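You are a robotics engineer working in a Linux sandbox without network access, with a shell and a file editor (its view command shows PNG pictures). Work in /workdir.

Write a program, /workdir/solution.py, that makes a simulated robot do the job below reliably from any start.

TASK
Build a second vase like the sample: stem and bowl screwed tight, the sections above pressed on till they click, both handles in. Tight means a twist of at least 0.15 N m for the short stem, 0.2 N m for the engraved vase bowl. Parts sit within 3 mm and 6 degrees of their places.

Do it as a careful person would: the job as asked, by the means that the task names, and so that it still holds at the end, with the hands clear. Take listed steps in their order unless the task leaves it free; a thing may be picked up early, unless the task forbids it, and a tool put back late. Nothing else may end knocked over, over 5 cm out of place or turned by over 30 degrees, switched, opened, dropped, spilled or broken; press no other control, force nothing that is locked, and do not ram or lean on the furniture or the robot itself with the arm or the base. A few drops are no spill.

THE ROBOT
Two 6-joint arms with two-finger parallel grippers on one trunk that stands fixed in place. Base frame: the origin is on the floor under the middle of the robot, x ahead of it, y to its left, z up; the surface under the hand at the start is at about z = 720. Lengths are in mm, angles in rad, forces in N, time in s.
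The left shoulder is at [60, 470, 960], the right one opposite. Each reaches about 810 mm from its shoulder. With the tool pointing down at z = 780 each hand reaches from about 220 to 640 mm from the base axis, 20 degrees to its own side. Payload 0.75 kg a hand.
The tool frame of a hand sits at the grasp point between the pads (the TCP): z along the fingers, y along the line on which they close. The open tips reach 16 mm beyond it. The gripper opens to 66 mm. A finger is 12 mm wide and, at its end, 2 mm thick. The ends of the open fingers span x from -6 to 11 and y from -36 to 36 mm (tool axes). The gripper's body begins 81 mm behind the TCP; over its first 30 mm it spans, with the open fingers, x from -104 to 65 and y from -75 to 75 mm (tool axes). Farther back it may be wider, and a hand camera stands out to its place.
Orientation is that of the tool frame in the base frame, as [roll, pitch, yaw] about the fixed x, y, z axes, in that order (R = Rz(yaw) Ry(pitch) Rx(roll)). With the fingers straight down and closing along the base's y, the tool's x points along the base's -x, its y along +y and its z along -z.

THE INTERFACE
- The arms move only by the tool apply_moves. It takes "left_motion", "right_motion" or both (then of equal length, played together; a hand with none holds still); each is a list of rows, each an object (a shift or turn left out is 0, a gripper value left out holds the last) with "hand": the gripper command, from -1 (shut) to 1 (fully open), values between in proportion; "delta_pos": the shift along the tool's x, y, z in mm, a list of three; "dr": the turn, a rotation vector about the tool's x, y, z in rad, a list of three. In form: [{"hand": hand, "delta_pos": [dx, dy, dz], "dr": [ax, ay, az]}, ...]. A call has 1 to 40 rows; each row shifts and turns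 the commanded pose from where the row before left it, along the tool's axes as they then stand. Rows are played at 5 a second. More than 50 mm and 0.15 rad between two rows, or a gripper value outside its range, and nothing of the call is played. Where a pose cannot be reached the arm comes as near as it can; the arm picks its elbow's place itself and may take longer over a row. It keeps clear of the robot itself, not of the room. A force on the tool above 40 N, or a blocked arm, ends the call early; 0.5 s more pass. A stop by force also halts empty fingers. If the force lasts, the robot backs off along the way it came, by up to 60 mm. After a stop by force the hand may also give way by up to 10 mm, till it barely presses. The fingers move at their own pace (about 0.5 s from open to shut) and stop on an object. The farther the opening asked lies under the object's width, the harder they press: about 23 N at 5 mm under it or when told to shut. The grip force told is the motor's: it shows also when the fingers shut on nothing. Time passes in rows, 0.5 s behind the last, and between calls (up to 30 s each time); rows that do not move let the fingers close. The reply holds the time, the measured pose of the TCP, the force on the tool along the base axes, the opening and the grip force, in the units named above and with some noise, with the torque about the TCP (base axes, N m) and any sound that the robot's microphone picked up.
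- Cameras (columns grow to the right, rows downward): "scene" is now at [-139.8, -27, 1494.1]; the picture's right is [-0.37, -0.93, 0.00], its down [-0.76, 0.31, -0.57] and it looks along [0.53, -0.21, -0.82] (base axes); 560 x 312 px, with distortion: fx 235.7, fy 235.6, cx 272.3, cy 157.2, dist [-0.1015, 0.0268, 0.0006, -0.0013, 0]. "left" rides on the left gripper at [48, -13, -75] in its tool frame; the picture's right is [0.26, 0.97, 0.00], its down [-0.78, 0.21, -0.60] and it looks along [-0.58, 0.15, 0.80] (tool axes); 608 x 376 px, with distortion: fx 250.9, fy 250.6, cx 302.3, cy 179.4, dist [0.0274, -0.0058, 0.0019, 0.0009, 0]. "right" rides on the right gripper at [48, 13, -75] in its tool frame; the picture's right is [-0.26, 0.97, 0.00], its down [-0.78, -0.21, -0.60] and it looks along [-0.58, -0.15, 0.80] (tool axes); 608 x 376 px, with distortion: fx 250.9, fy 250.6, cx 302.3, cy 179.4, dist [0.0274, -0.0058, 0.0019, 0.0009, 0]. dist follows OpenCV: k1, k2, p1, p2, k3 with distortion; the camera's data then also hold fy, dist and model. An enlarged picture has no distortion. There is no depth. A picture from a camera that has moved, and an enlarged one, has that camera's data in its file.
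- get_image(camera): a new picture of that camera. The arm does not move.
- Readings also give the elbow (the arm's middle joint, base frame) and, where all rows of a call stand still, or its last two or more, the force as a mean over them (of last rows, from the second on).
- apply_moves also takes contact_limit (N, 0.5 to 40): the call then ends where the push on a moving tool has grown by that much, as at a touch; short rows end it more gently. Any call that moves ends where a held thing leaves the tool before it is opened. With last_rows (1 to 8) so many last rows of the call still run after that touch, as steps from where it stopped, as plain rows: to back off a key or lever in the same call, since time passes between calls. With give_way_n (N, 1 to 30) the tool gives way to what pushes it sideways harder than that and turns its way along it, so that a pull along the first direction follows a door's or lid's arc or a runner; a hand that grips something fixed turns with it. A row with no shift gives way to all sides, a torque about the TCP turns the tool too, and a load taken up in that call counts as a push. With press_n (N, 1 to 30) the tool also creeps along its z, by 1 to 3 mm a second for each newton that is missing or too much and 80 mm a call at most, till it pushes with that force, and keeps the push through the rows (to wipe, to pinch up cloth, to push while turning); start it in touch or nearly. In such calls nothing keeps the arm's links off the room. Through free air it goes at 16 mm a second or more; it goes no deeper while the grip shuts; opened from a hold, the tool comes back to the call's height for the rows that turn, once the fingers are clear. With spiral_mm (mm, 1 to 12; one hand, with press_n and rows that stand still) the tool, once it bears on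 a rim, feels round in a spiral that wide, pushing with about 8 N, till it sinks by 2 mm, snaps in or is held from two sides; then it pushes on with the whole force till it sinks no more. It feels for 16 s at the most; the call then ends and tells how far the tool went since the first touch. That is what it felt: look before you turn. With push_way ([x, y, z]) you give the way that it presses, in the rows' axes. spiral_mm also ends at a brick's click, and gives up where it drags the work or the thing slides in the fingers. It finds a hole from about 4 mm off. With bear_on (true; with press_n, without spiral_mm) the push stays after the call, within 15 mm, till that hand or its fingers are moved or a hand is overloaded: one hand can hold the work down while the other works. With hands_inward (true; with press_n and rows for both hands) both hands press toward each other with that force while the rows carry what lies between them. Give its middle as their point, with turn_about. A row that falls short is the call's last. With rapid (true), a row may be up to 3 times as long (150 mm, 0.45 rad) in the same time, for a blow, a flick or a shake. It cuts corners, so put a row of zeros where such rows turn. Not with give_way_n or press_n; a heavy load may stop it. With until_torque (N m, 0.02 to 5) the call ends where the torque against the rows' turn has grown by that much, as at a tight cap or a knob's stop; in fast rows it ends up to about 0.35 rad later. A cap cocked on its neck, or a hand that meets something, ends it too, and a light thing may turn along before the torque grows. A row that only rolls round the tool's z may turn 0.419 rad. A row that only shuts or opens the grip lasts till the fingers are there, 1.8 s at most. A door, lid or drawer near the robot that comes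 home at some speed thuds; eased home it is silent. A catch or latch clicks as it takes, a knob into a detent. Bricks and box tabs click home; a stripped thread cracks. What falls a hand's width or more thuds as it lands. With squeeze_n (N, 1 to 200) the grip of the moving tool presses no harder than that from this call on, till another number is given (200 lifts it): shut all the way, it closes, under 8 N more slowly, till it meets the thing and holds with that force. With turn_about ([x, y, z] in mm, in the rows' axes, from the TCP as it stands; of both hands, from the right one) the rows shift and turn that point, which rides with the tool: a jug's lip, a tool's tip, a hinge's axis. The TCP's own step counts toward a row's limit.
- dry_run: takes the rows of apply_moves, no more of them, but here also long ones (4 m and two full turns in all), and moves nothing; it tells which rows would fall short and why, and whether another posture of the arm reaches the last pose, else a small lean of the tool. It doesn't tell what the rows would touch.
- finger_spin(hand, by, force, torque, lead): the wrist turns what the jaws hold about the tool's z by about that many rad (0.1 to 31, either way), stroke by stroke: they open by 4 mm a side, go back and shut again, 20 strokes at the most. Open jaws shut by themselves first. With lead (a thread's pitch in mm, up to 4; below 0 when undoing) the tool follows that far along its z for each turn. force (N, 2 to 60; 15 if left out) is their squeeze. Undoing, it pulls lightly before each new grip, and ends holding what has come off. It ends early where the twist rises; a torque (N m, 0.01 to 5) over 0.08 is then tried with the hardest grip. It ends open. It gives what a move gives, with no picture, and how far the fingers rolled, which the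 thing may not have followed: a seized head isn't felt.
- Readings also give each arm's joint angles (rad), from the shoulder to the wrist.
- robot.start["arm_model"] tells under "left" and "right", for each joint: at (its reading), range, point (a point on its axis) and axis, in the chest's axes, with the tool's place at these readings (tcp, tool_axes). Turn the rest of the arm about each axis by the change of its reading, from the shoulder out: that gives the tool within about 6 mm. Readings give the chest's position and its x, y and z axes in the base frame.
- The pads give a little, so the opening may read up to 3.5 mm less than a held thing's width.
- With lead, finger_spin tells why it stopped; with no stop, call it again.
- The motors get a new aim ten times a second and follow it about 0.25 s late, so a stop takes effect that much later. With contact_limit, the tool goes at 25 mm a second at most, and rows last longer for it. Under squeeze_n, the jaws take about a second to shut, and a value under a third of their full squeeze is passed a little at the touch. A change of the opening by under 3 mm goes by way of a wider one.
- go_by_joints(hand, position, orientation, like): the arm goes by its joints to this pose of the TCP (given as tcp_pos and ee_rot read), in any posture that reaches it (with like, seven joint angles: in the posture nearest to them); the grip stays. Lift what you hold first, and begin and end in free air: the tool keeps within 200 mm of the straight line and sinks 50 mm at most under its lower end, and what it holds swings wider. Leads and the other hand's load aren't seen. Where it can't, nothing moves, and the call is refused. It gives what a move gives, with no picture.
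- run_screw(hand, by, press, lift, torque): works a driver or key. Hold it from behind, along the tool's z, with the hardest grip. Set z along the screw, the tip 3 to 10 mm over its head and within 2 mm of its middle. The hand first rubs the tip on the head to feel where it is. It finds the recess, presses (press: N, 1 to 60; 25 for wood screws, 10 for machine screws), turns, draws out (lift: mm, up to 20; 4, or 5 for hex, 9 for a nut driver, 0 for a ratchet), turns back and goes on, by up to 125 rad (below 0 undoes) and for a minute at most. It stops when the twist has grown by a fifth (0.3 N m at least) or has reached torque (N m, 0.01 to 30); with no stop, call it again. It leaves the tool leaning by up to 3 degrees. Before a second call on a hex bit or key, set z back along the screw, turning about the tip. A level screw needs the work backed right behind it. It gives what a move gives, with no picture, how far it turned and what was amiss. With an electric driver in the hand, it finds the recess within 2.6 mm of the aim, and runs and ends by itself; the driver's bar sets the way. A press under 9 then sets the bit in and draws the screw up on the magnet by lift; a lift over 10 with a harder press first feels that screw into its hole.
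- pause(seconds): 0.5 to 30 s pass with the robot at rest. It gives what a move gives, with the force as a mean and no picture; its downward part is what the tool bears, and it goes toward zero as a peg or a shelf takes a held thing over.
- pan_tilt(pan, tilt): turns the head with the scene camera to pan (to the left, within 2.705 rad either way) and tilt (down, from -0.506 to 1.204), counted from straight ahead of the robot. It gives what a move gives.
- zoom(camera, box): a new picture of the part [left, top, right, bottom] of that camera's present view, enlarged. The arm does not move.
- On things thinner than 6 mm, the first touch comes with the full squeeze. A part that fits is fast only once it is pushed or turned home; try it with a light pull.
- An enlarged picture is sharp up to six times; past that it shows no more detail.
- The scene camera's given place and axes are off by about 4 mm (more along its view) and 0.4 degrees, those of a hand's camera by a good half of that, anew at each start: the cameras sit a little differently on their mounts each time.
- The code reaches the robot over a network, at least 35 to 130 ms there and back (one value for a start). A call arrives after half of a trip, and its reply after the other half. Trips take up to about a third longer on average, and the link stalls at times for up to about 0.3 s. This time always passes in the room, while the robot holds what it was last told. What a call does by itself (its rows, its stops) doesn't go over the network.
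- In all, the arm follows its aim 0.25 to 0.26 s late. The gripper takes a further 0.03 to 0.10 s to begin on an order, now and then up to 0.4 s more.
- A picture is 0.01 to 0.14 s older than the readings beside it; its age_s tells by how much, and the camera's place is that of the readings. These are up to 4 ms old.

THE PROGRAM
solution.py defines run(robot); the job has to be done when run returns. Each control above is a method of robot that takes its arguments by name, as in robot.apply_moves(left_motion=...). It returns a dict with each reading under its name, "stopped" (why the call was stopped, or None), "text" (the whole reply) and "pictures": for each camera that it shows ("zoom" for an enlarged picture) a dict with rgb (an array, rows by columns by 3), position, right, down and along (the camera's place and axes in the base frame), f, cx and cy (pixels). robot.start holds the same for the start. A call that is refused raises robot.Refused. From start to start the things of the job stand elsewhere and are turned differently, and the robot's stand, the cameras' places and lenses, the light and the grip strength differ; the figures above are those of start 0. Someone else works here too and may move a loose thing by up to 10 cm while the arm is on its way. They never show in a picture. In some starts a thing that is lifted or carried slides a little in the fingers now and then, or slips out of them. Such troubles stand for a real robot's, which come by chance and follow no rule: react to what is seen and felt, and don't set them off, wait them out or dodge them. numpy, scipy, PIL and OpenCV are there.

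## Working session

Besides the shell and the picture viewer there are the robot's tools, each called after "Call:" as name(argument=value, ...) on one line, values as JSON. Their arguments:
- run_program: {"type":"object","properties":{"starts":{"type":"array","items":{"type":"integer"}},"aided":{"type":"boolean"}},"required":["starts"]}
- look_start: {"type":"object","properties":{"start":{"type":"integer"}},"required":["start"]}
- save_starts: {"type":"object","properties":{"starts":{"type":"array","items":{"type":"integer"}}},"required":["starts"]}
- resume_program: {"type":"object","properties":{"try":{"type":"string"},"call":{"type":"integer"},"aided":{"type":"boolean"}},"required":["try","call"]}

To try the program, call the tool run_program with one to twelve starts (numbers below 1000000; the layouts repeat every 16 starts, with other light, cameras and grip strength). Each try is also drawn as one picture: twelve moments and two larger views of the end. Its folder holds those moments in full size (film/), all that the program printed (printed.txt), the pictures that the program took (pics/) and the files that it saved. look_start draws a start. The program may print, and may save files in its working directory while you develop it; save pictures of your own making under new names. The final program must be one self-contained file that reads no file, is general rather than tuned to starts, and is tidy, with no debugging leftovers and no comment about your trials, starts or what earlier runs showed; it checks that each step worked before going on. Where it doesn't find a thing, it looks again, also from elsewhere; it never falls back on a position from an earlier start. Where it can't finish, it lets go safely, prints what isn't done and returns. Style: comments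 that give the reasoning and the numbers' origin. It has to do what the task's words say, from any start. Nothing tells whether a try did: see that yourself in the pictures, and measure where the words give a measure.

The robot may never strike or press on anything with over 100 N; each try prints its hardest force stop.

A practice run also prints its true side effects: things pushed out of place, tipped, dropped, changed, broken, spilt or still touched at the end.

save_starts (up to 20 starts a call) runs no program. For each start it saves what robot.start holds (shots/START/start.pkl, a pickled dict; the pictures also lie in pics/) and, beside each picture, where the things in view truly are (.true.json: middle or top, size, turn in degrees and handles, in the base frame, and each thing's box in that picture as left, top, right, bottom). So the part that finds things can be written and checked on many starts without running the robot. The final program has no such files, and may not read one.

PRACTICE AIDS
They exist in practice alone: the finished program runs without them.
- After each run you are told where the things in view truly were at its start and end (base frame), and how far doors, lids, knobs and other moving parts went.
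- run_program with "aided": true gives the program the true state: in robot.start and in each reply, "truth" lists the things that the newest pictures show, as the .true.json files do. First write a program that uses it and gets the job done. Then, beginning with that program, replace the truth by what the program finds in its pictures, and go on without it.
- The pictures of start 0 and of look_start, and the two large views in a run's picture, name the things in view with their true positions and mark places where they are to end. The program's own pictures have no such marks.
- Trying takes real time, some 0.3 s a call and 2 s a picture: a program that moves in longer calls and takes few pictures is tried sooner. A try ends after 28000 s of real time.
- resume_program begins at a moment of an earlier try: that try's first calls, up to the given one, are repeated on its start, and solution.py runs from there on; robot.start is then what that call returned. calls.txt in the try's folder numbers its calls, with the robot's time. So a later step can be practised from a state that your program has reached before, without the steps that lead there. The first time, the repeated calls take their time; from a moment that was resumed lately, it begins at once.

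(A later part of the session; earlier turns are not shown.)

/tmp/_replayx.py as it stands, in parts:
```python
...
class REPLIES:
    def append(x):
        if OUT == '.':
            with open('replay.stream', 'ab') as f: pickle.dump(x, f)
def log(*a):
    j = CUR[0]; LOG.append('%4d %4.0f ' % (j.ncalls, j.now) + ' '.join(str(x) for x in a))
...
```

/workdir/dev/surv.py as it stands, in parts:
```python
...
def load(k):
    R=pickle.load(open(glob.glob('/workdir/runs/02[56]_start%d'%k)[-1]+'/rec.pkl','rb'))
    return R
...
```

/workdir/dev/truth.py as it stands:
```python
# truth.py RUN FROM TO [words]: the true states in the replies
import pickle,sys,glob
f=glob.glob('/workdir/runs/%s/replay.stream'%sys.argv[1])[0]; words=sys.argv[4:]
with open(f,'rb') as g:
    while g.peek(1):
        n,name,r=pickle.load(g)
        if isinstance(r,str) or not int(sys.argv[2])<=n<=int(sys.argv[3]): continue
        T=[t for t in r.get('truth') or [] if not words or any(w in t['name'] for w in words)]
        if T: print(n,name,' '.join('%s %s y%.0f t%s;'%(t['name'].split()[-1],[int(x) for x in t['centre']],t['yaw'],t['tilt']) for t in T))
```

```bash
cd /workdir; python3 - <<'E'
import pickle
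with open('runs/031_start1/replay.stream','rb') as g:
    while g.peek(1):
        n,name,r=pickle.load(g)
        if n in (213,214,218):
            print(n,name)
            for t in r.get('truth') or []: print('   ',{k:v for k,v in t.items() if k!='box'})
        if n==218: print(r['text'])
E
sed -n 85,135p runs/031_start1/log.txt | cut -c1-220
```

```text
213 zoom
    {'name': 'vase foot', 'centre': [387.0, 115.0, 741.0], 'size': [66.0, 66.0, 43.0], 'yaw': 177.0, 'tilt': 0, 'foot_top_z': [720.0, 763.0]}
    {'name': 'black foot bead', 'centre': [387.0, 116.0, 747.0], 'size': [37.0, 37.0, 10.0], 'yaw': -121.0, 'tilt': 0, 'foot_top_z': [742.0, 752.0]}
    {'name': 'scroll handle', 'centre': [436.0, -258.0, 773.0], 'size': [36.0, 10.0, 82.0], 'yaw': -94.0, 'tilt': 1, 'foot_top_z': [732.0, 814.0]}
    {'name': 'scroll handle', 'centre': [380.0, -254.0, 773.0], 'size': [36.0, 10.0, 82.0], 'yaw': -94.0, 'tilt': 1, 'foot_top_z': [732.0, 814.0]}
    {'name': 'short stem', 'centre': [386.0, 116.0, 787.0], 'size': [28.0, 28.0, 40.0], 'yaw': 58.0, 'tilt': 0, 'foot_top_z': [767.0, 808.0]}
    {'name': 'engraved vase bowl', 'centre': [562.0, -201.0, 748.0], 'size': [58.0, 58.0, 56.0], 'yaw': 84.0, 'tilt': 0, 'foot_top_z': [720.0, 776.0]}
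    {'name': 'copper band', 'centre': [386.0, 24.0, 731.0], 'size': [60.0, 60.0, 22.0], 'yaw': -52.0, 'tilt': 0, 'foot_top_z': [720.0, 742.0]}
    {'name': 'lugged shoulder', 'centre': [405.0, 253.0, 745.0], 'size': [76.0, 58.0, 50.0], 'yaw': 40.0, 'tilt': 0, 'foot_top_z': [720.0, 770.0]}
    {'name': 'copper collar', 'centre': [531.0, 121.0, 730.0], 'size': [32.0, 32.0, 21.0], 'yaw': 89.0, 'tilt': 0, 'foot_top_z': [720.0, 741.0]}
    {'name': 'black neck', 'centre': [489.0, 215.0, 741.0], 'size': [26.0, 26.0, 43.0], 'yaw': 80.0, 'tilt': 0, 'foot_top_z': [720.0, 763.0]}
    {'name': 'round knop', 'centre': [358.0, -329.0, 734.0], 'size': [31.0, 31.0, 29.0], 'yaw': -109.0, 'tilt': 0, 'foot_top_z': [720.0, 749.0]}
    {'name': 'fluted mouth', 'centre': [481.0, -71.0, 743.0], 'size': [55.0, 55.0, 45.0], 'yaw': 156.0, 'tilt': 0, 'foot_top_z': [720.0, 765.0]}
    {'name': 'spanner', 'centre': [670.0, 100.0, 725.0], 'size': [215.0, 39.0, 11.0], 'yaw': -85.0, 'tilt': 1, 'foot_top_z': [718.0, 732.0], 'handles': [[669.0, 99.0, 725.0]]}
    {'name': 'handle block', 'centre': [409.0, -249.0, 732.0], 'size': [100.0, 50.0, 24.0], 'yaw': -4.0, 'tilt': 0, 'foot_top_z': [720.0, 744.0]}
    {'name': 'punch block', 'centre': [810.0, 120.0, 746.0], 'size': [170.0, 80.0, 52.0], 'yaw': -90.0, 'tilt': 0, 'foot_top_z': [720.0, 772.0]}
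    {'name': 'ring punch', 'centre': [814.0, 60.0, 790.0], 'size': [10.0, 10.0, 115.0], 'yaw': -90.0, 'tilt': 4, 'foot_top_z': [732.0, 847.0]}
214 zoom
    {'name': 'vase foot', 'centre': [387.0, 115.0, 741.0], 'size': [66.0, 66.0, 43.0], 'yaw': 177.0, 'tilt': 0, 'foot_top_z': [720.0, 763.0]}
    {'name': 'black foot bead', 'centre': [387.0, 116.0, 747.0], 'size': [37.0, 37.0, 10.0], 'yaw': -121.0, 'tilt': 0, 'foot_top_z': [742.0, 752.0]}
    {'name': 'scroll handle', 'centre': [436.0, -258.0, 773.0], 'size': [36.0, 10.0, 82.0], 'yaw': -94.0, 'tilt': 1, 'foot_top_z': [732.0, 814.0]}
    {'name': 'scroll handle', 'centre': [380.0, -254.0, 773.0], 'size': [36.0, 10.0, 82.0], 'yaw': -94.0, 'tilt': 1, 'foot_top_z': [732.0, 814.0]}
    {'name': 'short stem', 'centre': [386.0, 116.0, 787.0], 'size': [28.0, 28.0, 40.0], 'yaw': 58.0, 'tilt': 0, 'foot_top_z': [767.0, 808.0]}
    {'name': 'engraved vase bowl', 'centre': [562.0, -201.0, 748.0], 'size': [58.0, 58.0, 56.0], 'yaw': 84.0, 'tilt': 0, 'foot_top_z': [720.0, 776.0]}
    {'name': 'copper band', 'centre': [386.0, 24.0, 731.0], 'size': [60.0, 60.0, 22.0], 'yaw': -52.0, 'tilt': 0, 'foot_top_z': [720.0, 742.0]}
    {'name': 'lugged shoulder', 'centre': [405.0, 253.0, 745.0], 'size': [76.0, 58.0, 50.0], 'yaw': 40.0, 'tilt': 0, 'foot_top_z': [720.0, 770.0]}
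    {'name': 'copper collar', 'centre': [531.0, 121.0, 730.0], 'size': [32.0, 32.0, 21.0], 'yaw': 89.0, 'tilt': 0, 'foot_top_z': [720.0, 741.0]}
    {'name': 'black neck', 'centre': [489.0, 215.0, 741.0], 'size': [26.0, 26.0, 43.0], 'yaw': 80.0, 'tilt': 0, 'foot_top_z': [720.0, 763.0]}
    {'name': 'round knop', 'centre': [358.0, -329.0, 734.0], 'size': [31.0, 31.0, 29.0], 'yaw': -109.0, 'tilt': 0, 'foot_top_z': [720.0, 749.0]}
    {'name': 'fluted mouth', 'centre': [481.0, -71.0, 743.0], 'size': [55.0, 55.0, 45.0], 'yaw': 156.0, 'tilt': 0, 'foot_top_z': [720.0, 765.0]}
    {'name': 'spanner', 'centre': [670.0, 100.0, 725.0], 'size': [215.0, 39.0, 11.0], 'yaw': -85.0, 'tilt': 1, 'foot_top_z': [718.0, 732.0], 'handles': [[669.0, 99.0, 725.0]]}
    {'name': 'handle block', 'centre': [409.0, -249.0, 732.0], 'size': [100.0, 50.0, 24.0], 'yaw': -4.0, 'tilt': 0, 'foot_top_z': [720.0, 744.0]}
    {'name': 'punch block', 'centre': [810.0, 120.0, 746.0], 'size': [170.0, 80.0, 52.0], 'yaw': -90.0, 'tilt': 0, 'foot_top_z': [720.0, 772.0]}
    {'name': 'ring punch', 'centre': [814.0, 60.0, 790.0], 'size': [10.0, 10.0, 115.0], 'yaw': -90.0, 'tilt': 4, 'foot_top_z': [732.0, 847.0]}
218 apply_moves
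    {'name': 'vase foot', 'centre': [387.0, 115.0, 741.0], 'size': [66.0, 66.0, 43.0], 'yaw': 177.0, 'tilt': 0, 'foot_top_z': [720.0, 763.0]}
    {'name': 'black foot bead', 'centre': [387.0, 116.0, 747.0], 'size': [37.0, 37.0, 10.0], 'yaw': -121.0, 'tilt': 0, 'foot_top_z': [742.0, 752.0]}
    {'name': 'scroll handle', 'centre': [436.0, -258.0, 773.0], 'size': [36.0, 10.0, 82.0], 'yaw': -94.0, 'tilt': 1, 'foot_top_z': [732.0, 814.0]}
    {'name': 'scroll handle', 'centre': [380.0, -254.0, 773.0], 'size': [36.0, 10.0, 82.0], 'yaw': -94.0, 'tilt': 1, 'foot_top_z': [732.0, 814.0]}
    {'name': 'short stem', 'centre': [387.0, 119.0, 783.0], 'size': [28.0, 28.0, 40.0], 'yaw': 58.0, 'tilt': 0, 'foot_top_z': [763.0, 803.0]}
    {'name': 'engraved vase bowl', 'centre': [562.0, -201.0, 748.0], 'size': [58.0, 58.0, 56.0], 'yaw': 84.0, 'tilt': 0, 'foot_top_z': [720.0, 776.0]}
    {'name': 'copper band', 'centre': [386.0, 24.0, 731.0], 'size': [60.0, 60.0, 22.0], 'yaw': -52.0, 'tilt': 0, 'foot_top_z': [720.0, 742.0]}
    {'name': 'lugged shoulder', 'centre': [405.0, 253.0, 745.0], 'size': [76.0, 58.0, 50.0], 'yaw': 40.0, 'tilt': 0, 'foot_top_z': [720.0, 770.0]}
    {'name': 'copper collar', 'centre': [531.0, 121.0, 730.0], 'size': [32.0, 32.0, 21.0], 'yaw': 89.0, 'tilt': 0, 'foot_top_z': [720.0, 741.0]}
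    {'name': 'black neck', 'centre': [489.0, 215.0, 741.0], 'size': [26.0, 26.0, 43.0], 'yaw': 80.0, 'tilt': 0, 'foot_top_z': [720.0, 763.0]}
    {'name': 'round knop', 'centre': [358.0, -329.0, 734.0], 'size': [31.0, 31.0, 29.0], 'yaw': -109.0, 'tilt': 0, 'foot_top_z': [720.0, 749.0]}
    {'name': 'fluted mouth', 'centre': [481.0, -71.0, 743.0], 'size': [55.0, 55.0, 45.0], 'yaw': 156.0, 'tilt': 0, 'foot_top_z': [720.0, 765.0]}
    {'name': 'spanner', 'centre': [670.0, 100.0, 725.0], 'size': [215.0, 39.0, 11.0], 'yaw': -85.0, 'tilt': 1, 'foot_top_z': [718.0, 732.0], 'handles': [[669.0, 99.0, 725.0]]}
    {'name': 'handle block', 'centre': [409.0, -249.0, 732.0], 'size': [100.0, 50.0, 24.0], 'yaw': -4.0, 'tilt': 0, 'foot_top_z': [720.0, 744.0]}
    {'name': 'punch block', 'centre': [810.0, 120.0, 746.0], 'size': [170.0, 80.0, 52.0], 'yaw': -90.0, 'tilt': 0, 'foot_top_z': [720.0, 772.0]}
    {'name': 'ring punch', 'centre': [814.0, 60.0, 790.0], 'size': [10.0, 10.0, 115.0], 'yaw': -90.0, 'tilt': 4, 'foot_top_z': [732.0, 847.0]}
time_s: 516.6
left_tcp_pos: [334.2, 226.0, 849.0]
left_ee_rot: [-3.065, 0.695, 1.957]
left_wrist_force: [0.7, 0.6, 0.4]
left_ft_torque: [0.02, 0.08, -0.01]
left_finger_gap: 65.6
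left_grasp_force: 0.0
left_joint angles: [0.463, 0.134, 0.0, 2.407, 1.405, 0.508, -2.0]
left_elbow: [147.3, 428.0, 1248.6]
right_tcp_pos: [382.1, 115.4, 789.0]
right_ee_rot: [-3.105, 0.611, -2.128]
right_wrist_force: [-2.0, -3.6, 2.2]
right_ft_torque: [-0.09, 0.03, -0.02]
right_finger_gap: 26.9
right_grasp_force: 27.4
right_joint angles: [1.093, 0.979, 0.0, 1.025, -0.159, 0.538, 0.201]
right_elbow: [188.9, -218.2, 1079.7]
right joints allow a turn about the tool's z of: [2.793, -3.142]
chest position: [0.0, -0.0, 959.8]
chest axes: [[1.0, 0.0, 0.0], [0.0, 1.0, 0.0], [0.0, 0.0, 1.0]]
head pan, tilt: [0.051, 0.902]
 174  413   take stem left lean -1.43 cost 3.3
 176  423    confirm stem True match 0.79 moved [-0.  -0.5 -0.1] err [-16.3   3.6]
 179  428       settle 3 calls [ 0.27 -0.25 -0.73] [-0.   0.2 -0.1] elbow 0.94
 183  435       lower 40.7 [-2.33  1.75 -0.42] F [-2.1  2.2  1. ]
 184  436       close gap 26.6 of 26.7 hold [-8.39  0.2   9.81]
 185  438   hand_over stem from left
 186  438       regard 0.87 [ 0.4  -0.33  0.76] [-0.1  0.3  0.9]
 186  438    meeting cost 3.0 [437.89 -72.14 925.89] [ 0.92 -0.2  -0.33]
 186  438       skim 70 load height 30 max 200 end 200
 188  447       regard 0.86 [ 0.1  -0.05 -0.09] [-0.   0.4 -0. ]
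 190  456       track 0.86 [ 1.47 -0.57  1.93] [ 0.8 -0.3 -0.2]
 194  462       track 0.86 [ 0.   -0.25 -0.61] [-0.  -0.2 -0.2]
 197  467       close gap 26.9 of 26.7 hold [10.93  0.5  24.96]
 202  484       regard 0.83 [ 0.04  0.03 -0.18] [-0.  -0.4 -0. ]
 202  484       skim 110 load height 205 max 205 end 64
 205  505    watch left True moved far 239 slope 0.43
 206  505       regard 0.85 [ 0.01  0.03 -0.08] [-0.  -0.2  0. ]
 209  506     observe first vase 407:0.89 top 224:0.87 fing 0.58 part 419:0.85 slid [-0.2 -0.   0.3] vase [ 0.  -1.9  0.4] cam [-1.4  0.3 -2.1] rel [-2.13  1.81] z 53.5 tilt 1.0
 212  511       settle 3 calls [ 0.34 -0.19 -2.07] [-0.3 -0.1 -0. ] elbow 1.03
 214  511     observe  vase 365:0.88 top 218:0.86 fing 0.62 part 412:0.84 slid [ 0. -0. -0.] vase [ 0.  -0.1 -0.1] cam [-1.7  0.5 -2.2] rel [-0.36  0.2 ] z 47.5 tilt 0.4
 218  517       lower 12.1 [0.29 1.91 7.55] F [-2.  -3.6  2.2]
 218  517  TROUBLE something is in the way of the right hand lower < lower < insert < _dropping < add < logged
 218  517  RECOVER
 219  518       skim 17 load height 63 max 65 end 65
 220  522    watch left True stays far 241 slope 0.42
 221  522       regard 0.85 [ 0.2   0.03 -0.24] [0.  0.1 0. ]
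 224  523     observe first vase 404:0.87 top 232:0.86 fing 0.61 part 437:0.85 slid [-0.2 -0.   0.4] vase [-0.2  0.4  0.8] cam [-1.5  0.6 -1.3] rel [0.16 0.3 ] z 54.7 tilt 0.1
 227  529       settle 3 calls [ 0.09  0.51 -1.71] [-0.   0.1 -0.1] elbow 1.03
 229  529     observe  vase 363:0.88 top 216:0.87 fing 0.64 part 427:0.86 slid [-0. -0. -0.] vase [ 0.3 -0.1 -0.6] cam [-1.3  0.4 -2. ] rel [-0.36 -0.45] z 47.6 tilt 0.2
 233  534       lower 12.2 [0.51 1.31 6.92] F [-1.9 -5.   3.3]
 233  534  TROUBLE something is in the way of the right hand lower < lower < insert < _dropping < add < logged
 233  534  RECOVER
 234  536       skim 33 load height 64 max 66 end 45
 236  541       regard 0.83 [ 0.59  0.06 -0.64] [ 0.   1.6 -0. ]
 240  547       touch [ 0.41  0.52 -3.89] F [-2.8 -5.3  4. ]
 243  552   put stem [470.55  33.94 720.  ]
 252  572    confirm sample True match 0.61 moved [-0. -0.  0.] err [ 3.3 -7. ]
 252  572    confirm block True match 0.73 moved [-0.  0.  0.] err [ 1.7 -5.4]
 252  572    confirm sign True match 1.02 moved [-0.  0.  0.] err [ 0.9 -5.9]
 252  572    confirm neck True match 0.87 moved [ 0.  0. -0.] err [ 1.7 -3.7]
 252  572    confirm collar True match 0.87 moved [ 0.  0. -0.] err [ 2.1 -4.2]
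 252  572    confirm band True match 0.85 moved [-0.  0. -0.] err [ 2.6 -4.5]
 252  572    confirm bowl True match 0.79 moved [-0.  0.  0.] err [ 3.  -5.4]
 252  572    confirm knop True match 0.79 moved [ 0. -0. -0.] err [ 1.8 -6.1]
 252  572    confirm foot True match 0.78 moved [-0.4  2.5 -0.5] err [ 2.4 -3.9]
 252  572    confirm shoulder True match 0.62 moved [ 0.1  0.  -0.1] err [ 2.6 -3.4]
 252  572    confirm mouth True match 0.56 moved [ 0.2 -0.1 -0.2] err [ 1.9 -5.2]
 252  572    confirm stem True match 0.82 moved [-0.9  2.2  0.3] err [ 1.6 -3.9]
 252  572   take stem left lean 0.15 cost 0.5
 255  585    confirm stem True match 0.97 moved [-0.4  0.7  1. ] err [ 1.2 -3.1]
 260  593       settle 5 calls [ 0.   -0.15 -2.13] [-0.1 -0.1 -0.1] elbow 0.87
```

```bash
cd /workdir; cat > dev/t31.py <<'E'
# every insertion in the logs: the error before lowering, the drift, the outcome and the error seen afterwards
import glob,re,sys,numpy as np
np.set_printoptions(precision=2,suppress=True)
num=r'-?\d+\.?\d*'
rows=[]
for f in sorted(sum((glob.glob('/workdir/runs/%s_start*/log.txt'%r) for r in sys.argv[1:]),[])):
    L=open(f).read().split('\n'); step=None; hand=None
    for i,l in enumerate(L):
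        if ' STEP ' in l: step=' '.join(l.split()[4:-2])
        if ' watch ' in l: hand={'left':'right','right':'left'}[l.split()[3]]
        if ' lower ' in l and 'TROUBLE' not in l and 'observe' in L[i-1] and ' part ' in L[i-1] and 'rel' in L[i-1]:
            rel=np.array(re.findall(num,L[i-1].split('rel')[1]),float); low=np.array(re.findall(num,l.split('lower')[1]),float)
            bad='in the way' in L[i+1]; after=None
            if not bad:
                for m in L[i+1:i+14]:
                    if 'observe' in m and 'rel' in m: after=np.array(re.findall(num,m.split('rel')[1]),float); break
            rows.append((step,hand,f.split('/')[-2],rel,low,bad,after))
import collections
G=collections.defaultdict(list)
for r in rows: G[r[0].split()[-1],r[1]].append(r)
for k,v in G.items():
    A=np.array([r[6][:2] for r in v if r[6] is not None]).reshape(-1,2)
    print(k,len(v),'blocked',sum(r[5] for r in v),'after mean',A.mean(0) if len(A) else '','sd',A.std(0) if len(A) else '')
for r in G['handle','right']+G['handle','left']: print(r[2],r[1],'before',r[3],'low',r[4][:4],'BAD' if r[5] else '   ',r[6])
E
python3 dev/t31.py 028 029 030 031
```

```text
('bead', 'left') 16 blocked 0 after mean [-0.37  0.15] sd [0.27 0.45]
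('stem', 'right') 4 blocked 2 after mean [-0.27  0.02] sd [0.29 0.36]
('bowl', 'right') 12 blocked 1 after mean [-0.1   0.13] sd [0.16 0.2 ]
('band', 'left') 21 blocked 0 after mean [ 0.13 -0.09] sd [0.29 0.2 ]
('shoulder', 'left') 20 blocked 0 after mean [ 0.03 -0.05] sd [0.16 0.23]
('collar', 'left') 19 blocked 0 after mean [-0.2   0.08] sd [0.19 0.14]
('neck', 'left') 20 blocked 3 after mean [0.02 0.22] sd [0.07 0.08]
('knop', 'right') 10 blocked 5 after mean [ 0.04 -0.3 ] sd [0.22 0.2 ]
('mouth', 'left') 18 blocked 1 after mean [0.39 0.36] sd [0.34 0.48]
('handle', 'right') 39 blocked 8 after mean [-0.46 -0.03] sd [0.45 0.43]
('bead', 'right') 8 blocked 0 after mean [-0.27  0.09] sd [0.2  0.47]
('stem', 'left') 22 blocked 1 after mean [-0.06  0.11] sd [0.25 0.31]
('bowl', 'left') 11 blocked 0 after mean [ 0.06 -0.19] sd [0.15 0.13]
('knop', 'left') 13 blocked 0 after mean [0.03 0.22] sd [0.21 0.14]
('collar', 'right') 1 blocked 0 after mean [-0.52 -0.19] sd [0. 0.]
('mouth', 'right') 1 blocked 0 after mean [ 0.   -0.07] sd [0. 0.]
('neck', 'right') 1 blocked 0 after mean [-0.12 -0.07] sd [0. 0.]
('shoulder', 'right') 1 blocked 0 after mean [-0.19 -0.04] sd [0. 0.]
028_start0 right before [ -0.24  -0.16 157.1    0.4 ] low [12.8  -0.55 -0.11  0.01]     [ -0.42  -0.39 143.7    0.6 ]
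028_start0 right before [ -0.13  -0.03 158.3    0.6 ] low [14.   -0.76 -0.07  0.59]     [ -0.21  -0.11 144.2    0.4 ]
028_start5 right before [ -0.3   -0.22 157.1    1.1 ] low [12.8   0.48  1.19  0.88]     [ -0.35  -1.15 145.1    2.8 ]
028_start5 right before [ -0.12   0.13 160.4    0.6 ] low [16.1   0.06 -0.54 -0.01]     [  0.07  -0.36 143.5    0.3 ]
029_start10 right before [ -0.37   0.13 159.     0.2 ] low [14.7  -0.33  0.03  0.32]     [ -0.76   0.41 144.2    0.4 ]
029_start10 right before [ -0.23   0.25 159.6    0.  ] low [15.3  -0.15 -0.23 -0.01]     [ -0.78   0.37 143.8    0.4 ]
029_start13 right before [ -0.22  -0.04 159.     0.2 ] low [14.7   0.68  0.84 -0.05]     [ -0.41  -0.34 143.6    1.4 ]
029_start13 right before [ -0.11   0.35 159.7    0.1 ] low [15.4   0.46  1.36  0.24]     [ -0.43  -0.66 144.     2.  ]
029_start2 right before [ -0.13  -0.03 160.2    0.1 ] low [15.9  -0.43 -0.41  0.12]     [ -0.04  -0.18 144.2    0.1 ]
029_start2 right before [  0.02  -0.43 161.     0.3 ] low [16.7  -0.64  0.24 -0.41]     [ -1.53  -0.1  143.2    0.2 ]
029_start3 right before [ -0.1   -0.43 156.7    0.5 ] low [12.4   0.32  0.13 -0.25]     [  0.1   -0.04 143.8    0.5 ]
029_start3 right before [  0.4    0.09 157.7    0.2 ] low [13.4  -0.38 -0.01  0.34]     [ -1.49   0.73 144.2    1.1 ]
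029_start7 right before [  0.2    0.11 160.2    0.1 ] low [15.9  -0.03  0.19  0.36]     [ -0.25   0.19 143.6    0.5 ]
029_start8 right before [ -0.09   0.12 159.2    0.1 ] low [14.9  -0.36  0.09  0.31]     [ -0.87   0.26 144.7    0.4 ]
029_start8 right before [  0.11  -0.21 158.4    0.1 ] low [14.1  -0.93 -0.03  0.01]     [ -0.41  -0.2  143.7    0.1 ]
029_start9 right before [ -0.4    0.18 158.3    0.3 ] low [14.    0.07  0.53  0.17]     [  0.15   0.3  144.1    0.1 ]
029_start9 right before [ -0.15   0.17 156.9    0.8 ] low [12.6  -0.88  0.02  0.21]     [ -0.4    0.28 144.8    0.7 ]
031_start0 right before [ -0.22   0.09 158.2    0.3 ] low [13.9   0.84  1.29  0.01]     [ -0.32  -0.22 143.5    1.3 ]
031_start0 right before [ -0.06   0.12 160.2    0.4 ] low [15.9  -0.33  0.29 10.36] BAD None
031_start0 right before [  0.38  -0.07 160.4    0.2 ] low [16.1  -0.8  -0.47  0.27]     [ -0.25  -0.28 143.7    0.1 ]
031_start1 right before [ -0.32  -0.21 159.     0.2 ] low [14.7  -0.17 -0.24  0.  ]     [ -0.41   0.31 143.5    0.  ]
031_start11 right before [ -0.11  -0.03 158.9    0.3 ] low [14.6  -0.48 -0.17 10.23] BAD None
031_start11 right before [ -0.36   0.19 159.4    0.5 ] low [15.1  -0.38  0.1  12.31] BAD None
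031_start11 right before [  0.38   0.18 160.5    0.2 ] low [16.2  -0.67 -0.25 10.92] BAD None
031_start11 right before [ -0.14   0.22 160.4    0.4 ] low [16.1  -0.68 -0.11 10.47] BAD None
031_start11 right before [ -0.17   0.22 159.9    0.1 ] low [15.6   0.16  0.68 -0.25]     [ -0.2   -0.26 143.9    1.3 ]
031_start11 right before [  0.2   -0.33 158.8    0.3 ] low [14.5  -0.55 -0.36  0.15]     [ -0.39  -0.23 143.9    0.3 ]
031_start14 right before [  0.12  -0.02 158.4    0.1 ] low [14.1  -0.46 -0.36  0.14]     [ -0.03  -0.25 143.8    0.2 ]
031_start14 right before [  0.02   0.04 160.3    0.1 ] low [16.   -0.01 -0.1  -0.23]     [ -1.37   0.87 143.9    0.9 ]
031_start2 right before [ -0.26   0.19 159.7    0.2 ] low [15.4   0.27  1.46 10.01] BAD None
031_start2 right before [  0.11   0.17 158.9    0.3 ] low [14.6  -0.26 -0.08 -0.7 ]     [ -0.42  -0.05 143.8    0.2 ]
031_start2 right before [  0.02   0.28 161.1    0.3 ] low [16.8   0.99  1.93 10.32] BAD None
031_start2 right before [  0.2    0.16 159.1    0.3 ] low [14.8  -0.08  1.51 10.43] BAD None
031_start2 right before [  0.18  -0.06 157.8    0.1 ] low [13.5  -0.26  0.25  0.49]     [ -0.3   -0.13 144.8    0.3 ]
031_start6 right before [ -0.25  -0.07 158.9    0.1 ] low [14.6   0.37  0.81  0.36]     [ -0.34  -0.26 144.3    1.4 ]
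031_start7 right before [ -0.19  -0.08 160.     0.6 ] low [15.7   0.58  0.61  0.36]     [ -0.28  -0.11 144.     1.4 ]
031_start7 right before [  0.43   0.06 157.6    0.4 ] low [13.3  -0.15 -0.03  0.45]     [ -1.5    1.07 144.2    1.5 ]
031_start8 right before [  0.43  -0.11 158.3    0.4 ] low [14.    0.2   0.44 -0.1 ]     [  0.01  -0.24 143.8    0.4 ]
031_start8 right before [ -0.18  -0.22 157.9    0.4 ] low [13.6  -0.95 -1.    0.01]     [ -0.35  -0.23 144.3    0.4 ]
```

```bash
cd /workdir; grep -n -A60 "STEP 13" runs/031_start1/log.txt | cut -c1-200 | head -90; grep -h -B4 "block match" runs/031_start{0,2,7,8,11,14}/log.txt | grep -v settle | grep -v confirm| cut -c1-150 | head -70
```

```text
338: 691 1349 STEP 13 put in the first handle real 2370
339- 691 1349   take handle right lean 0.52 cost 0.8
340- 694 1359    confirm block True match 0.73 moved [0.7 1.8 2.6] err [ 2.4 -3.6]
341- 699 1368       settle 5 calls [-0.37 -0.45 -1.13] [ 0.2  0.1 -0.2] elbow 2.18
342- 702 1372       lower 17.1 [-0.92 -0.12 -0.04] F [ 0.6 -0.5  1.4]
343- 703 1373       close gap 7.2 of 7.3 hold [36.53 -1.62 78.68]
344- 705 1376       block match 0.06 z 6
345- 705 1376       block match 0.79 z 21
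346- 709 1384  TROUBLE the block comes up with the handle draw_handle < fetch_handle < add_handle < logged
347- 709 1384  RECOVER
348- 717 1397    confirm sample True match 0.61 moved [-0.1  0.1  0.1] err [ 3.2 -6.9]
349- 717 1397    confirm block True match 0.75 moved [-3.2 -1.9 -2.6] err [ 2.3 -5.5]
350- 717 1397    confirm sign True match 1.02 moved [-0.  0.  0.] err [ 0.9 -5.9]
351- 717 1397    confirm foot True match 0.70 moved [ 1.4  1.9 -1.2] err [ 1.4 -3.8]
352- 717 1397   take handle right lean 0.52 cost 0.7
353- 719 1407    confirm block True match 0.76 moved [0.4 2.4 2.7] err [ 2.6 -3.1]
354- 722 1412       settle 3 calls [-0.27  0.74  0.16] [ 0.1 -0.4  0.1] elbow 1.97
355- 725 1415       lower 15.8 [0.17 0.47 0.35] F [0.6 0.4 0.7]
356- 726 1417       close gap 7.1 of 7.3 hold [36.67  0.14 80.05]
357- 728 1419       block match 0.87 z 3
358- 728 1419       block match 0.01 z 22
359- 728 1419       skim 111 load height 33 max 178 end 178
360- 731 1440    watch left True moved far 239 slope 0.29
361- 732 1440       regard 0.96 [-0.81  0.03  0.32] [ 0.1 -2.9  0. ]
362- 735 1444     observe first vase 713:0.95 top 0:0.00 fing 0.53 part 243:0.92 slid [ 0.5  0.  -0.3] vase [-0.4 -0.3 -1.2] cam [-2.   2.2 -3. ] rel [-1.2  -1.78] z 167.0 tilt 1.6
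363- 740 1454       settle 5 calls [ 0.22  0.08 -0.82] [ 0.1 -0.   0. ] elbow 0.88
364- 742 1454     observe  vase 712:0.94 top 0:0.00 fing 0.52 part 247:0.94 slid [ 0.1  0.1 -0.2] vase [-0.1 -0.   0.2] cam [-1.8  1.8 -2.7] rel [-0.32 -0.21] z 159.0 tilt 0.2
365- 748 1462       lower 14.7 [-0.17 -0.24  0.  ] F [1.1 0.6 2.8]
366- 750 1462     observe  vase 759:0.94 top 0:0.00 fing 0.49 part 156:0.94 slid [0.1 0.2 0.6] vase [ 0.1 -0.3  0.2] cam [-1.6  1.1 -2.7] rel [-0.41  0.31] z 143.5 tilt 0.0
367- 753 1469 STEP 14 put in the second handle real 2545
368- 760 1502    watch right True moved far 240 slope 0.13
369- 763 1504     observe first vase 746:0.81 top 61:0.59 fing 0.86 vase [ 0.2 -1.   3.1] cam [1.  1.3 2.5] rel [ 0.11 -0.09] z 244.7 tilt 0.8
370- 766 1510       settle 3 calls [-0.52 -0.11 -1.8 ] [0.4 0.1 0.2] elbow 1.07
371- 768 1512       lower 8.8 [-0.54  0.52  0.05] F [ 3.  -3.6  2. ]
372- 769 1515       close gap 53.5 of 52.1 hold [  4.74   1.68 297.59]
373- 770 1520       orbit 3.1 [-2.27 -1.88  1.99] F [ 4.  -3.4  3. ] tz 0.27 gap 53.6
374- 775 1526    lug error 0.02
375- 775 1526   take handle right lean 0.52 cost 0.8
376- 778 1539    confirm block True match 0.85 moved [ 0.4  0.5 -0.6] err [ 3.  -2.7]
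377- 781 1544       settle 3 calls [-0.58 -0.63 -1.91] [-0.1  0.2 -0. ] elbow 2.18
378- 784 1548       lower 17.9 [-0.52  0.33 -0.28] F [1.2 0.6 2. ]
379- 785 1549       close gap 7.5 of 7.3 hold [36.73 -0.88 78.48]
380- 787 1552       block match 0.07 z 3
381- 787 1552       block match 0.92 z 22
382- 791 1560  TROUBLE the block comes up with the handle draw_handle < fetch_handle < add_handle < logged
383- 791 1560  RECOVER
384- 800 1576    confirm sample True match 0.61 moved [ 0. -0. -0.] err [ 3.2 -6.9]
385- 800 1576    confirm block True match 0.74 moved [-1.7 -2.5 -2.1] err [ 2.3 -5.1]
386- 800 1576    confirm sign True match 1.02 moved [-0.  0.  0.] err [ 0.9 -5.9]
387- 800 1576    confirm foot True match 0.66 moved [-7.2 -0.3 -1. ] err [ 1.6 -4. ]
388- 800 1576   take handle right lean 0.52 cost 0.8
389- 802 1585    confirm block True match 0.84 moved [0.7 2.2 2.4] err [ 3.  -2.9]
390- 805 1589       settle 3 calls [0.17 0.62 0.35] [ 0.1 -0.5 -0.1] elbow 2.17
391- 808 1593       lower 15.7 [ 0.1   0.51 -0.57] F [ 1.7 -0.4  1.3]
392- 809 1594       close gap 7.4 of 7.3 hold [35.99  0.05 79.24]
393- 811 1597       block match 0.08 z 4
394- 811 1597       block match 0.93 z 19
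395- 815 1605  TROUBLE the block comes up with the handle draw_handle < fetch_handle < add_handle < logged
396- 815 1605  RECOVER
397- 822 1611    confirm sample True match 0.62 moved [ 0.  0. -0.] err [ 3.2 -6.9]
398- 822 1611    confirm block True match 0.72 moved [-1.6 -3.2 -2.2] err [ 2.4 -5.1]
 746 1541       lower 16.6 [-1.4   0.28 -1.  ] F [ 0.1 -0.2  1.3]
 747 1543       close gap 7.1 of 7.3 hold [44.84 -1.43 73.86]
 749 1545       block match 0.81 z -1
 749 1545       block match 0.01 z 14
--
 835 1727       lower 17.0 [-1.42 -0.11 -0.31] F [ 1.1 -0.6  0.9]
 836 1729       close gap 7.2 of 7.3 hold [36.11 -0.42 79.69]
 838 1731       block match 0.82 z 0
 838 1731       block match 0.04 z 18
--
 606 1118       lower 17.4 [-1.01  0.51  0.34] F [ 0.3 -0.7  0.8]
 607 1120       close gap 7.0 of 7.3 hold [35.62  0.3  80.08]
 609 1122       block match 0.67 z -2
 609 1122       block match 0.01 z 15
--
 756 1411       lower 16.1 [-1.13 -0.01 -0.83] F [-0.6  0.5  1.4]
 757 1412       close gap 7.4 of 7.3 hold [34.65 -1.03 79.21]
 759 1415       block match 0.50 z -2
 759 1415       block match 0.00 z 15
--
 598 1124       lower 17.7 [-1.22  0.02 -0.37] F [1.1 0.6 1.4]
 599 1126       close gap 7.1 of 7.3 hold [36.42 -1.06 79.07]
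 601 1128       block match 0.81 z -2
 601 1128       block match 0.02 z 15
--
 658 1254       lower 15.3 [-0.16  0.77  0.05] F [0.3 0.3 1.6]
 659 1255       close gap 7.2 of 7.3 hold [30.52 -1.25 82.3 ]
 661 1258       block match 0.86 z -0
 661 1258       block match 0.04 z 20
--
 698 1341       lower 17.7 [-1.18  0.69 -0.89] F [0.6 1.2 1.9]
 699 1342       close gap 7.3 of 7.3 hold [37.66  0.28 77.97]
 701 1345       block match 0.86 z 4
 701 1345       block match 0.03 z 19
--
 947 1896       lower 17.2 [-0.81  0.27  0.55] F [1.4 1.1 1. ]
 948 1898       close gap 7.1 of 7.3 hold [38.29 -0.9  79.45]
 950 1900       block match 0.95 z 4
 950 1900       block match 0.03 z 19
--
 593 1167       lower 16.9 [0.23 0.2  0.3 ] F [0.1 0.9 0.8]
 594 1168       close gap 7.1 of 7.3 hold [29.94  0.06 82.88]
 596 1171       block match 0.73 z -3
 596 1171       block match 0.02 z 16
--
 863 1666       lower 17.6 [-0.38  0.22 -0.7 ] F [-0.4  0.4  1.4]
 864 1668       close gap 7.1 of 7.3 hold [35.72  0.51 79.1 ]
 866 1670       block match 0.72 z -3
 866 1670       block match 0.03 z 15
--
 611 1144       lower 18.3 [-0.38 -0.19  0.58] F [-0.2  0.9  1.6]
 612 1146       close gap 6.9 of 7.3 hold [36.65  0.15 80.2 ]
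 614 1148       block match 0.76 z -2
 614 1148       block match 0.02 z 15
--
 701 1327       lower 17.7 [-0.04 -0.27  0.38] F [0.1 0.4 0.9]
 702 1328       close gap 7.0 of 7.3 hold [28.97  1.27 83.13]
 704 1331       block match 0.83 z -1
 704 1331       block match 0.00 z 17
```

```bash
cd /workdir; for f in runs/02[6-9]_start*/log.txt runs/03*_start*/log.txt; do grep -H -B4 "# apply_moves.*left the tool" $f | cut -c1-230 | sed 's/runs\///; s/\/log.txt//'; done | grep -v "^--" | grep -v settle | cut -c1-190
```

```text
028_start0- 457  840    confirm collar True match 0.73 moved [-2.7  0.7  1.5] err [ 7.1 -5.7]
028_start0- 464  848       lower 23.6 [-0.27  1.21  0.47] F [-2.9 -2.4  1.3]
028_start0- 465  849       close gap 30.3 of 30.7 hold [ 8.4  -0.93 18.51]
028_start0: 467  856 # apply_moves heard: thud | stopped in row 20 (right hand): the held thing left the tool; the commanded pose is now the measured one
028_start0- 773 1374    confirm block True match 0.62 moved [-2.2  1.6 -0.5] err [ 6.6 -5.8]
028_start0- 781 1383       lower 19.3 [-0.64  0.91 -0.2 ] F [-2.4 -1.7  1.7]
028_start0- 782 1385       close gap 49.2 of 49.0 hold [ 8.43  0.19 25.05]
028_start0: 784 1388 # apply_moves stopped in row 3 (right hand): the held thing left the tool; the commanded pose is now the measured one
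029_start10- 410  778    confirm shoulder True match 0.53 moved [-4.  -3.8  3.3] err [3.2 4.7]
029_start10- 420  792       lower 52.8 [-0.21 -1.02  0.24] F [-2.5  0.9  1.2]
029_start10- 421  794       close gap 57.7 of 57.4 hold [ 4.33  0.77 19.61]
029_start10: 425  811 # apply_moves stopped in row 14 (left hand): the held thing left the tool; the commanded pose is now the measured one
029_start11- 461  873    confirm collar True match 0.63 moved [-2.2  0.8  0. ] err [-0.8 -0.6]
029_start11- 467  881       lower 22.4 [-1.62 -0.13 -1.09] F [-1.   1.1  0.7]
029_start11- 468  883       close gap 30.5 of 30.7 hold [ 0.21 -0.71 18.13]
029_start11: 470  891 # apply_moves heard: thud | stopped in row 26 (left hand): the held thing left the tool; the commanded pose is now the measured one
029_start4- 597 1086       regard 0.41 [0. 0. 0.] [0. 0. 0.]
029_start4- 600 1087     observe first vase 609:0.81 top 260:0.75 fing 0.69 part 271:0.37 slid [0. 0. 0.] vase [-1.3  0.9  0.4] cam [-4.6 -0.6 -2.3]
029_start4- 600 1087  TROUBLE the pictures do not show the vase and its part where they should be observe < observe < insert < add < logged
029_start4- 600 1087  RECOVER
029_start4: 602 1098 # apply_moves heard: thud, thud | stopped in row 39 (left hand): the held thing left the tool; the commanded pose is now the measured one
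029_start6- 161  332    confirm stem True match 0.69 moved [0.1 0.8 0.5] err [-7. -5.]
029_start6- 168  341       lower 36.7 [-1.85  2.8   0.33] F [-1.5  4.3  1.5]
029_start6- 169  343       close gap 27.1 of 26.7 hold [ 0.92  0.21 26.84]
029_start6: 171  348 # apply_moves stopped in row 11 (left hand): the held thing left the tool; the commanded pose is now the measured one
029_start9- 468  858    confirm collar True match 0.57 moved [0.5 0.2 1.3] err [-1.3 -2.5]
029_start9- 479  872       lower 23.3 [-0.63 -0.19 -0.19] F [0.3 0.4 1.2]
029_start9- 480  873       close gap 30.1 of 30.7 hold [ 2.98 -1.69 17.04]
029_start9: 482  878 # apply_moves stopped in row 9 (left hand): the held thing left the tool; the commanded pose is now the measured one
031_start0-  62  183       lower 21.4 [-0.72 -0.09  0.18] F [ 0.3 -1.1  1. ]
031_start0-  63  185       close gap 7.1 of 7.0 hold [ 9.88  0.32 40.07]
031_start0-  64  186       skim 72 load height 9 max 47 end 45
031_start0:  65  190 # apply_moves stopped in row 17 (left hand): the held thing left the tool; the commanded pose is now the measured one
031_start1- 160  382       lower 36.5 [-1.96  1.68 -2.38] F [-3.3  2.6  0.5]
031_start1- 161  384       close gap 26.6 of 26.7 hold [ 3.3  -0.18 24.18]
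031_start1- 162  385       skim 53 load height 15 max 67 end 65
031_start1: 163  390 # apply_moves stopped in row 20 (left hand): the held thing left the tool; the commanded pose is now the measured one
031_start11- 788 1510     observe first vase 696:0.77 top 40:0.40 fing 0.40 vase [-1.2 -0.9  1.8] cam [3.9 0.3 4.4] rel [ 0.07 -0.08] z 244.5 tilt 0.9
031_start11- 797 1525       lower 8.3 [ 0.22 -0.41  0.19] F [-0.6  0.4  0.2]
031_start11- 798 1528       close gap 54.4 of 52.1 hold [  2.01  -1.12 297.38]
031_start11: 799 1533 # apply_moves stopped in row 20 (left hand): the held thing left the tool; the commanded pose is now the measured one
031_start2- 682 1267     observe first vase 705:0.81 top 50:0.40 fing 0.74 vase [-1.4 -1.5  0.8] cam [-0.6 -0.7  1.2] rel [-0.16 -0.2 ] z 244.8 tilt 0.7
031_start2- 692 1284       lower 9.2 [-0.52  0.9   0.11] F [ 3.7 -3.8  0.9]
031_start2- 693 1287       close gap 54.2 of 52.1 hold [  4.     2.49 297.93]
031_start2: 694 1292 # apply_moves stopped in row 23 (left hand): the held thing left the tool; the commanded pose is now the measured one
```

```bash
cd /workdir; sed -n '/STEP 14/,$p' runs/031_start11/log.txt | cut -c1-200 | head -42; python3 dev/truth.py 031_start11 786 830 foot mouth shoulder | cut -c1-200 | awk 'NR%3==1'; python3 dev/truth.py 031_start2 680 720 foot mouth shoulder | cut -c1-200 | awk 'NR%3==1'; grep -n "orbit [0-9]" runs/031*/log.txt | grep -v "orbit 1.8\|orbit 0.9" | cut -c1-150
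```

```text
 779 1478 STEP 14 put in the second handle real 2615
 785 1508    watch right True moved far 239 slope 0.14
 788 1510     observe first vase 696:0.77 top 40:0.40 fing 0.40 vase [-1.2 -0.9  1.8] cam [3.9 0.3 4.4] rel [ 0.07 -0.08] z 244.5 tilt 0.9
 795 1523       settle 7 calls [-0.15 -0.5  -1.34] [-0.1 -0.1 -0.1] elbow 1.33
 797 1525       lower 8.3 [ 0.22 -0.41  0.19] F [-0.6  0.4  0.2]
 798 1528       close gap 54.4 of 52.1 hold [  2.01  -1.12 297.38]
 799 1533 # apply_moves stopped in row 20 (left hand): the held thing left the tool; the commanded pose is now the measured one
 800 1534  TROUBLE the left arm stopped: stopped in row 20 (left hand): the held thing left the tool; the commanded pose is now the measured one play < orbit < orbit < turn_vase < add_handle < logged
 800 1534  RECOVER
 812 1558    confirm sample True match 0.54 moved [-2.1  1.3  2.9] err [3.2 0.1]
 812 1558    confirm block True match 0.70 moved [0.3 1.5 0.8] err [2.2 1.1]
 812 1558    confirm sign True match 1.04 moved [-0.9  0.2  0.9] err [-0.6  1.4]
 812 1558    seek found [('foot', [330.0, 150.0, 738.0], 'tilt 0')] missing []
 816 1580    watch right True moved far 239 slope 0.15
 819 1582     observe first vase 707:0.80 top 44:0.61 fing 0.46 vase [ 0.3 -0.9  4. ] cam [5.1 2.2 3.8] rel [0.36 0.09] z 243.7 tilt 0.4
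 822 1588       settle 3 calls [-0.19 -0.13 -0.95] [ 0.3  0.  -0.2] elbow 1.42
 824 1590       lower 7.9 [-0.    0.29  0.48] F [ 0.3 -0.2  1.2]
 825 1594       close gap 52.6 of 52.1 hold [ -1.53   2.11 295.75]
 826 1597       orbit 1.6 [-0.83 -0.61 -0.96] F [ 0.1 -0.6  1.7] tz 0.23 gap 53.1
 831 1603    lug error 0.05
 831 1603   take block right lean -0.00 cost 1.3
 833 1614    confirm block True match 0.71 moved [-0.7  0.4 -0.8] err [1.5 1.5]
 836 1620       settle 3 calls [ 0.67  0.48 -0.42] [ 0.  -0.   0.2] elbow 1.42
 839 1624       lower 19.4 [-0.84 -0.87 -0.87] F [-1.7 -0.8  1.5]
 840 1625       close gap 49.2 of 49.0 hold [ 5.26 -2.22 24.92]
 841 1627       skim 40 load height 13 max 45 end 45
 843 1632       regard 0.72 [-1.14  2.15 -1.15] [ 1.7 -0.2 -0.4]
 847 1638       touch [ 1.3   1.19 -3.67] F [-4.2 -5.9  4.4]
 850 1643   put block [462.46 -72.23 720.  ]
 850 1643   take handle right lean 0.52 cost 0.5
 852 1650    confirm block True match 0.73 moved [ 1.1 -1.5 -2.9] err [ 2.5 -0.8]
 860 1662       settle 8 calls [-0.06  0.38 -1.63] [ 0.1  0.2 -0. ] elbow 1.40
 863 1666       lower 17.6 [-0.38  0.22 -0.7 ] F [-0.4  0.4  1.4]
 864 1668       close gap 7.1 of 7.3 hold [35.72  0.51 79.1 ]
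 866 1670       block match 0.72 z -3
 866 1670       block match 0.03 z 15
 867 1678       skim 64 load height 32 max 179 end 179
 870 1696    watch left True moved far 239 slope 0.29
 871 1696       regard 0.81 [ 0.81  0.65 -1.28] [-1.   2.  -1.6]
 874 1699     observe first vase 700:0.83 top 64:0.31 fing 0.49 part 242:0.86 slid [-1.5 -0.2  1.3] vase [ 1.1  4.8 -2.6] cam [ 2.2  4.7 -3. ] rel [-0.6  -4.15] z 166.6 tilt 1.9
 887 1723       settle 13 calls [-0.24 -0.21 -0.79] [ 0.1 -0.1  0. ] elbow 0.84
 889 1723     observe  vase 720:0.82 top 62:0.32 fing 0.49 part 248:0.82 slid [ 0.3 -0.  -0. ] vase [-0.   0.4  0.1] cam [ 2.3  5.  -2.8] rel [ 0.2  -0.33] z 158.8 tilt 0.3
786 apply_moves foot [335, 131, 741] y-10 t0; bead [335, 131, 747] y73 t0; shoulder [335, 131, 873] y67 t0; mouth [335, 131, 986] y157 t0;
789 apply_moves foot [335, 131, 741] y-10 t0; bead [335, 131, 747] y73 t0; shoulder [335, 131, 873] y67 t0; mouth [335, 131, 986] y157 t0;
792 apply_moves foot [335, 131, 741] y-10 t0; bead [335, 131, 747] y73 t0; shoulder [335, 131, 873] y67 t0; mouth [335, 131, 986] y157 t0;
795 apply_moves foot [335, 131, 741] y-10 t0; bead [335, 131, 747] y73 t0; shoulder [335, 131, 873] y67 t0; mouth [335, 131, 986] y157 t0;
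798 apply_moves foot [335, 131, 741] y-10 t0; bead [335, 131, 747] y73 t0; shoulder [335, 131, 873] y67 t0; mouth [335, 131, 986] y157 t0;
801 apply_moves foot [329, 148, 741] y-97 t0; bead [329, 148, 747] y-14 t0; shoulder [329, 148, 873] y-20 t0; mouth [329, 148, 986] y70 t0;
804 apply_moves foot [329, 148, 741] y-97 t0; bead [329, 148, 747] y-14 t0; shoulder [329, 148, 873] y-20 t0; mouth [329, 148, 986] y70 t0;
807 zoom foot [329, 148, 741] y-97 t0; bead [329, 148, 747] y-14 t0; shoulder [329, 148, 873] y-20 t0; mouth [329, 148, 986] y70 t0;
810 zoom foot [329, 148, 741] y-97 t0; bead [329, 148, 747] y-14 t0; shoulder [329, 148, 873] y-20 t0; mouth [329, 148, 986] y70 t0;
813 apply_moves foot [329, 148, 741] y-97 t0; bead [329, 148, 747] y-14 t0; shoulder [329, 148, 873] y-20 t0; mouth [329, 148, 986] y70 t0;
816 apply_moves foot [329, 148, 741] y-97 t0; bead [329, 148, 747] y-14 t0; shoulder [329, 148, 873] y-20 t0; mouth [329, 148, 986] y70 t0;
819 zoom foot [329, 148, 741] y-97 t0; bead [329, 148, 747] y-14 t0; shoulder [329, 148, 873] y-20 t0; mouth [329, 148, 986] y70 t0;
822 apply_moves foot [329, 148, 741] y-97 t0; bead [329, 148, 747] y-14 t0; shoulder [329, 148, 873] y-20 t0; mouth [329, 148, 986] y70 t0;
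825 apply_moves foot [329, 148, 741] y-97 t0; bead [329, 148, 747] y-14 t0; shoulder [329, 148, 873] y-20 t0; mouth [329, 149, 986] y70 t0;
828 apply_moves foot [331, 152, 741] y175 t0; bead [331, 151, 747] y-101 t0; shoulder [331, 152, 873] y-108 t0; mouth [331, 152, 986] y-18 t0;
680 apply_moves foot [346, 86, 741] y108 t0; bead [346, 86, 747] y105 t0; shoulder [346, 86, 873] y63 t0; mouth [346, 86, 986] y-116 t0;
683 apply_moves foot [346, 86, 741] y108 t0; bead [346, 86, 747] y105 t0; shoulder [346, 86, 873] y63 t0; mouth [346, 86, 986] y-116 t0;
686 apply_moves foot [346, 86, 741] y108 t0; bead [346, 86, 747] y105 t0; shoulder [346, 86, 873] y63 t0; mouth [346, 86, 986] y-116 t0;
689 apply_moves foot [346, 86, 741] y108 t0; bead [346, 86, 747] y105 t0; shoulder [346, 86, 873] y63 t0; mouth [346, 86, 986] y-116 t0;
692 apply_moves foot [346, 86, 741] y108 t0; bead [346, 86, 747] y105 t0; shoulder [346, 86, 873] y63 t0; mouth [346, 86, 986] y-116 t0;
695 go_by_joints foot [346, 98, 742] y-4 t2; bead [346, 98, 748] y-6 t2; shoulder [349, 100, 874] y-48 t2; mouth [352, 102, 987] y132 t2;
698 apply_moves foot [345, 97, 741] y-4 t0; bead [345, 98, 747] y-6 t0; shoulder [345, 97, 873] y-48 t0; mouth [345, 97, 986] y132 t0;
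701 apply_moves foot [345, 97, 741] y-4 t0; bead [345, 98, 747] y-6 t0; shoulder [345, 97, 873] y-48 t0; mouth [345, 97, 986] y132 t0;
704 zoom foot [345, 97, 741] y-4 t0; bead [345, 98, 747] y-6 t0; shoulder [345, 97, 873] y-48 t0; mouth [345, 97, 986] y132 t0;
707 zoom foot [345, 97, 741] y-4 t0; bead [345, 98, 747] y-6 t0; shoulder [345, 97, 873] y-48 t0; mouth [345, 97, 986] y132 t0;
710 apply_moves foot [345, 97, 741] y-4 t0; bead [345, 98, 747] y-6 t0; shoulder [345, 97, 873] y-48 t0; mouth [345, 97, 986] y132 t0;
713 apply_moves foot [345, 97, 741] y-4 t0; bead [345, 98, 747] y-6 t0; shoulder [345, 97, 873] y-48 t0; mouth [345, 97, 986] y132 t0;
716 apply_moves foot [345, 97, 741] y-4 t0; bead [345, 98, 747] y-6 t0; shoulder [345, 97, 873] y-48 t0; mouth [345, 97, 986] y132 t0;
719 apply_moves foot [345, 97, 741] y-4 t0; bead [345, 98, 747] y-6 t0; shoulder [345, 97, 873] y-48 t0; mouth [345, 97, 986] y132 t0;
runs/031_start0/log.txt:373: 801 1664       orbit 3.2 [-2.38 -3.06  1.68] F [ 2.8 -2.3  0.2] tz 0.17 gap 53.0
runs/031_start1/log.txt:373: 770 1520       orbit 3.1 [-2.27 -1.88  1.99] F [ 4.  -3.4  3. ] tz 0.27 gap 53.6
runs/031_start11/log.txt:346: 826 1597       orbit 1.6 [-0.83 -0.61 -0.96] F [ 0.1 -0.6  1.7] tz 0.23 gap 53.1
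runs/031_start14/log.txt:306: 670 1270       orbit 3.1 [-2.28 -2.91 -3.2 ] F [ 2.  -3.1  1.5] tz 0.17 gap 52.5
runs/031_start14/log.txt:313: 688 1302       orbit 0.3 [ 0.37 -0.33 -0.29] F [ 0.2 -1.6  3.4] tz 0.22 gap 53.1
runs/031_start2/log.txt:307: 725 1358       orbit 1.2 [-1.04 -0.1   0.58] F [ 0.6 -0.2  0.3] tz 0.14 gap 53.3
runs/031_start2/log.txt:314: 743 1386       orbit 0.4 [ 0.04 -0.01  0.08] F [ 2.1 -2.  -0.4] tz 0.18 gap 53.3
runs/031_start6/log.txt:300: 652 1312       orbit 3.1 [-3.29 -2.27 -3.67] F [ 2.1 -3.   1.5] tz 0.21 gap 52.1
runs/031_start6/log.txt:307: 669 1341       orbit 0.3 [-0.18  0.57  0.01] F [-0.7  1.   0.9] tz 0.23 gap 53.3
runs/031_start7/log.txt:314: 644 1228       orbit 3.2 [-2.55 -2.63 -3.31] F [-0.1 -1.1  1.9] tz 0.15 gap 51.9
runs/031_start8/log.txt:407: 935 1873       orbit 3.2 [-2.62 -2.69  1.28] F [ 2.7 -2.9  0.9] tz 0.27 gap 53.2
```

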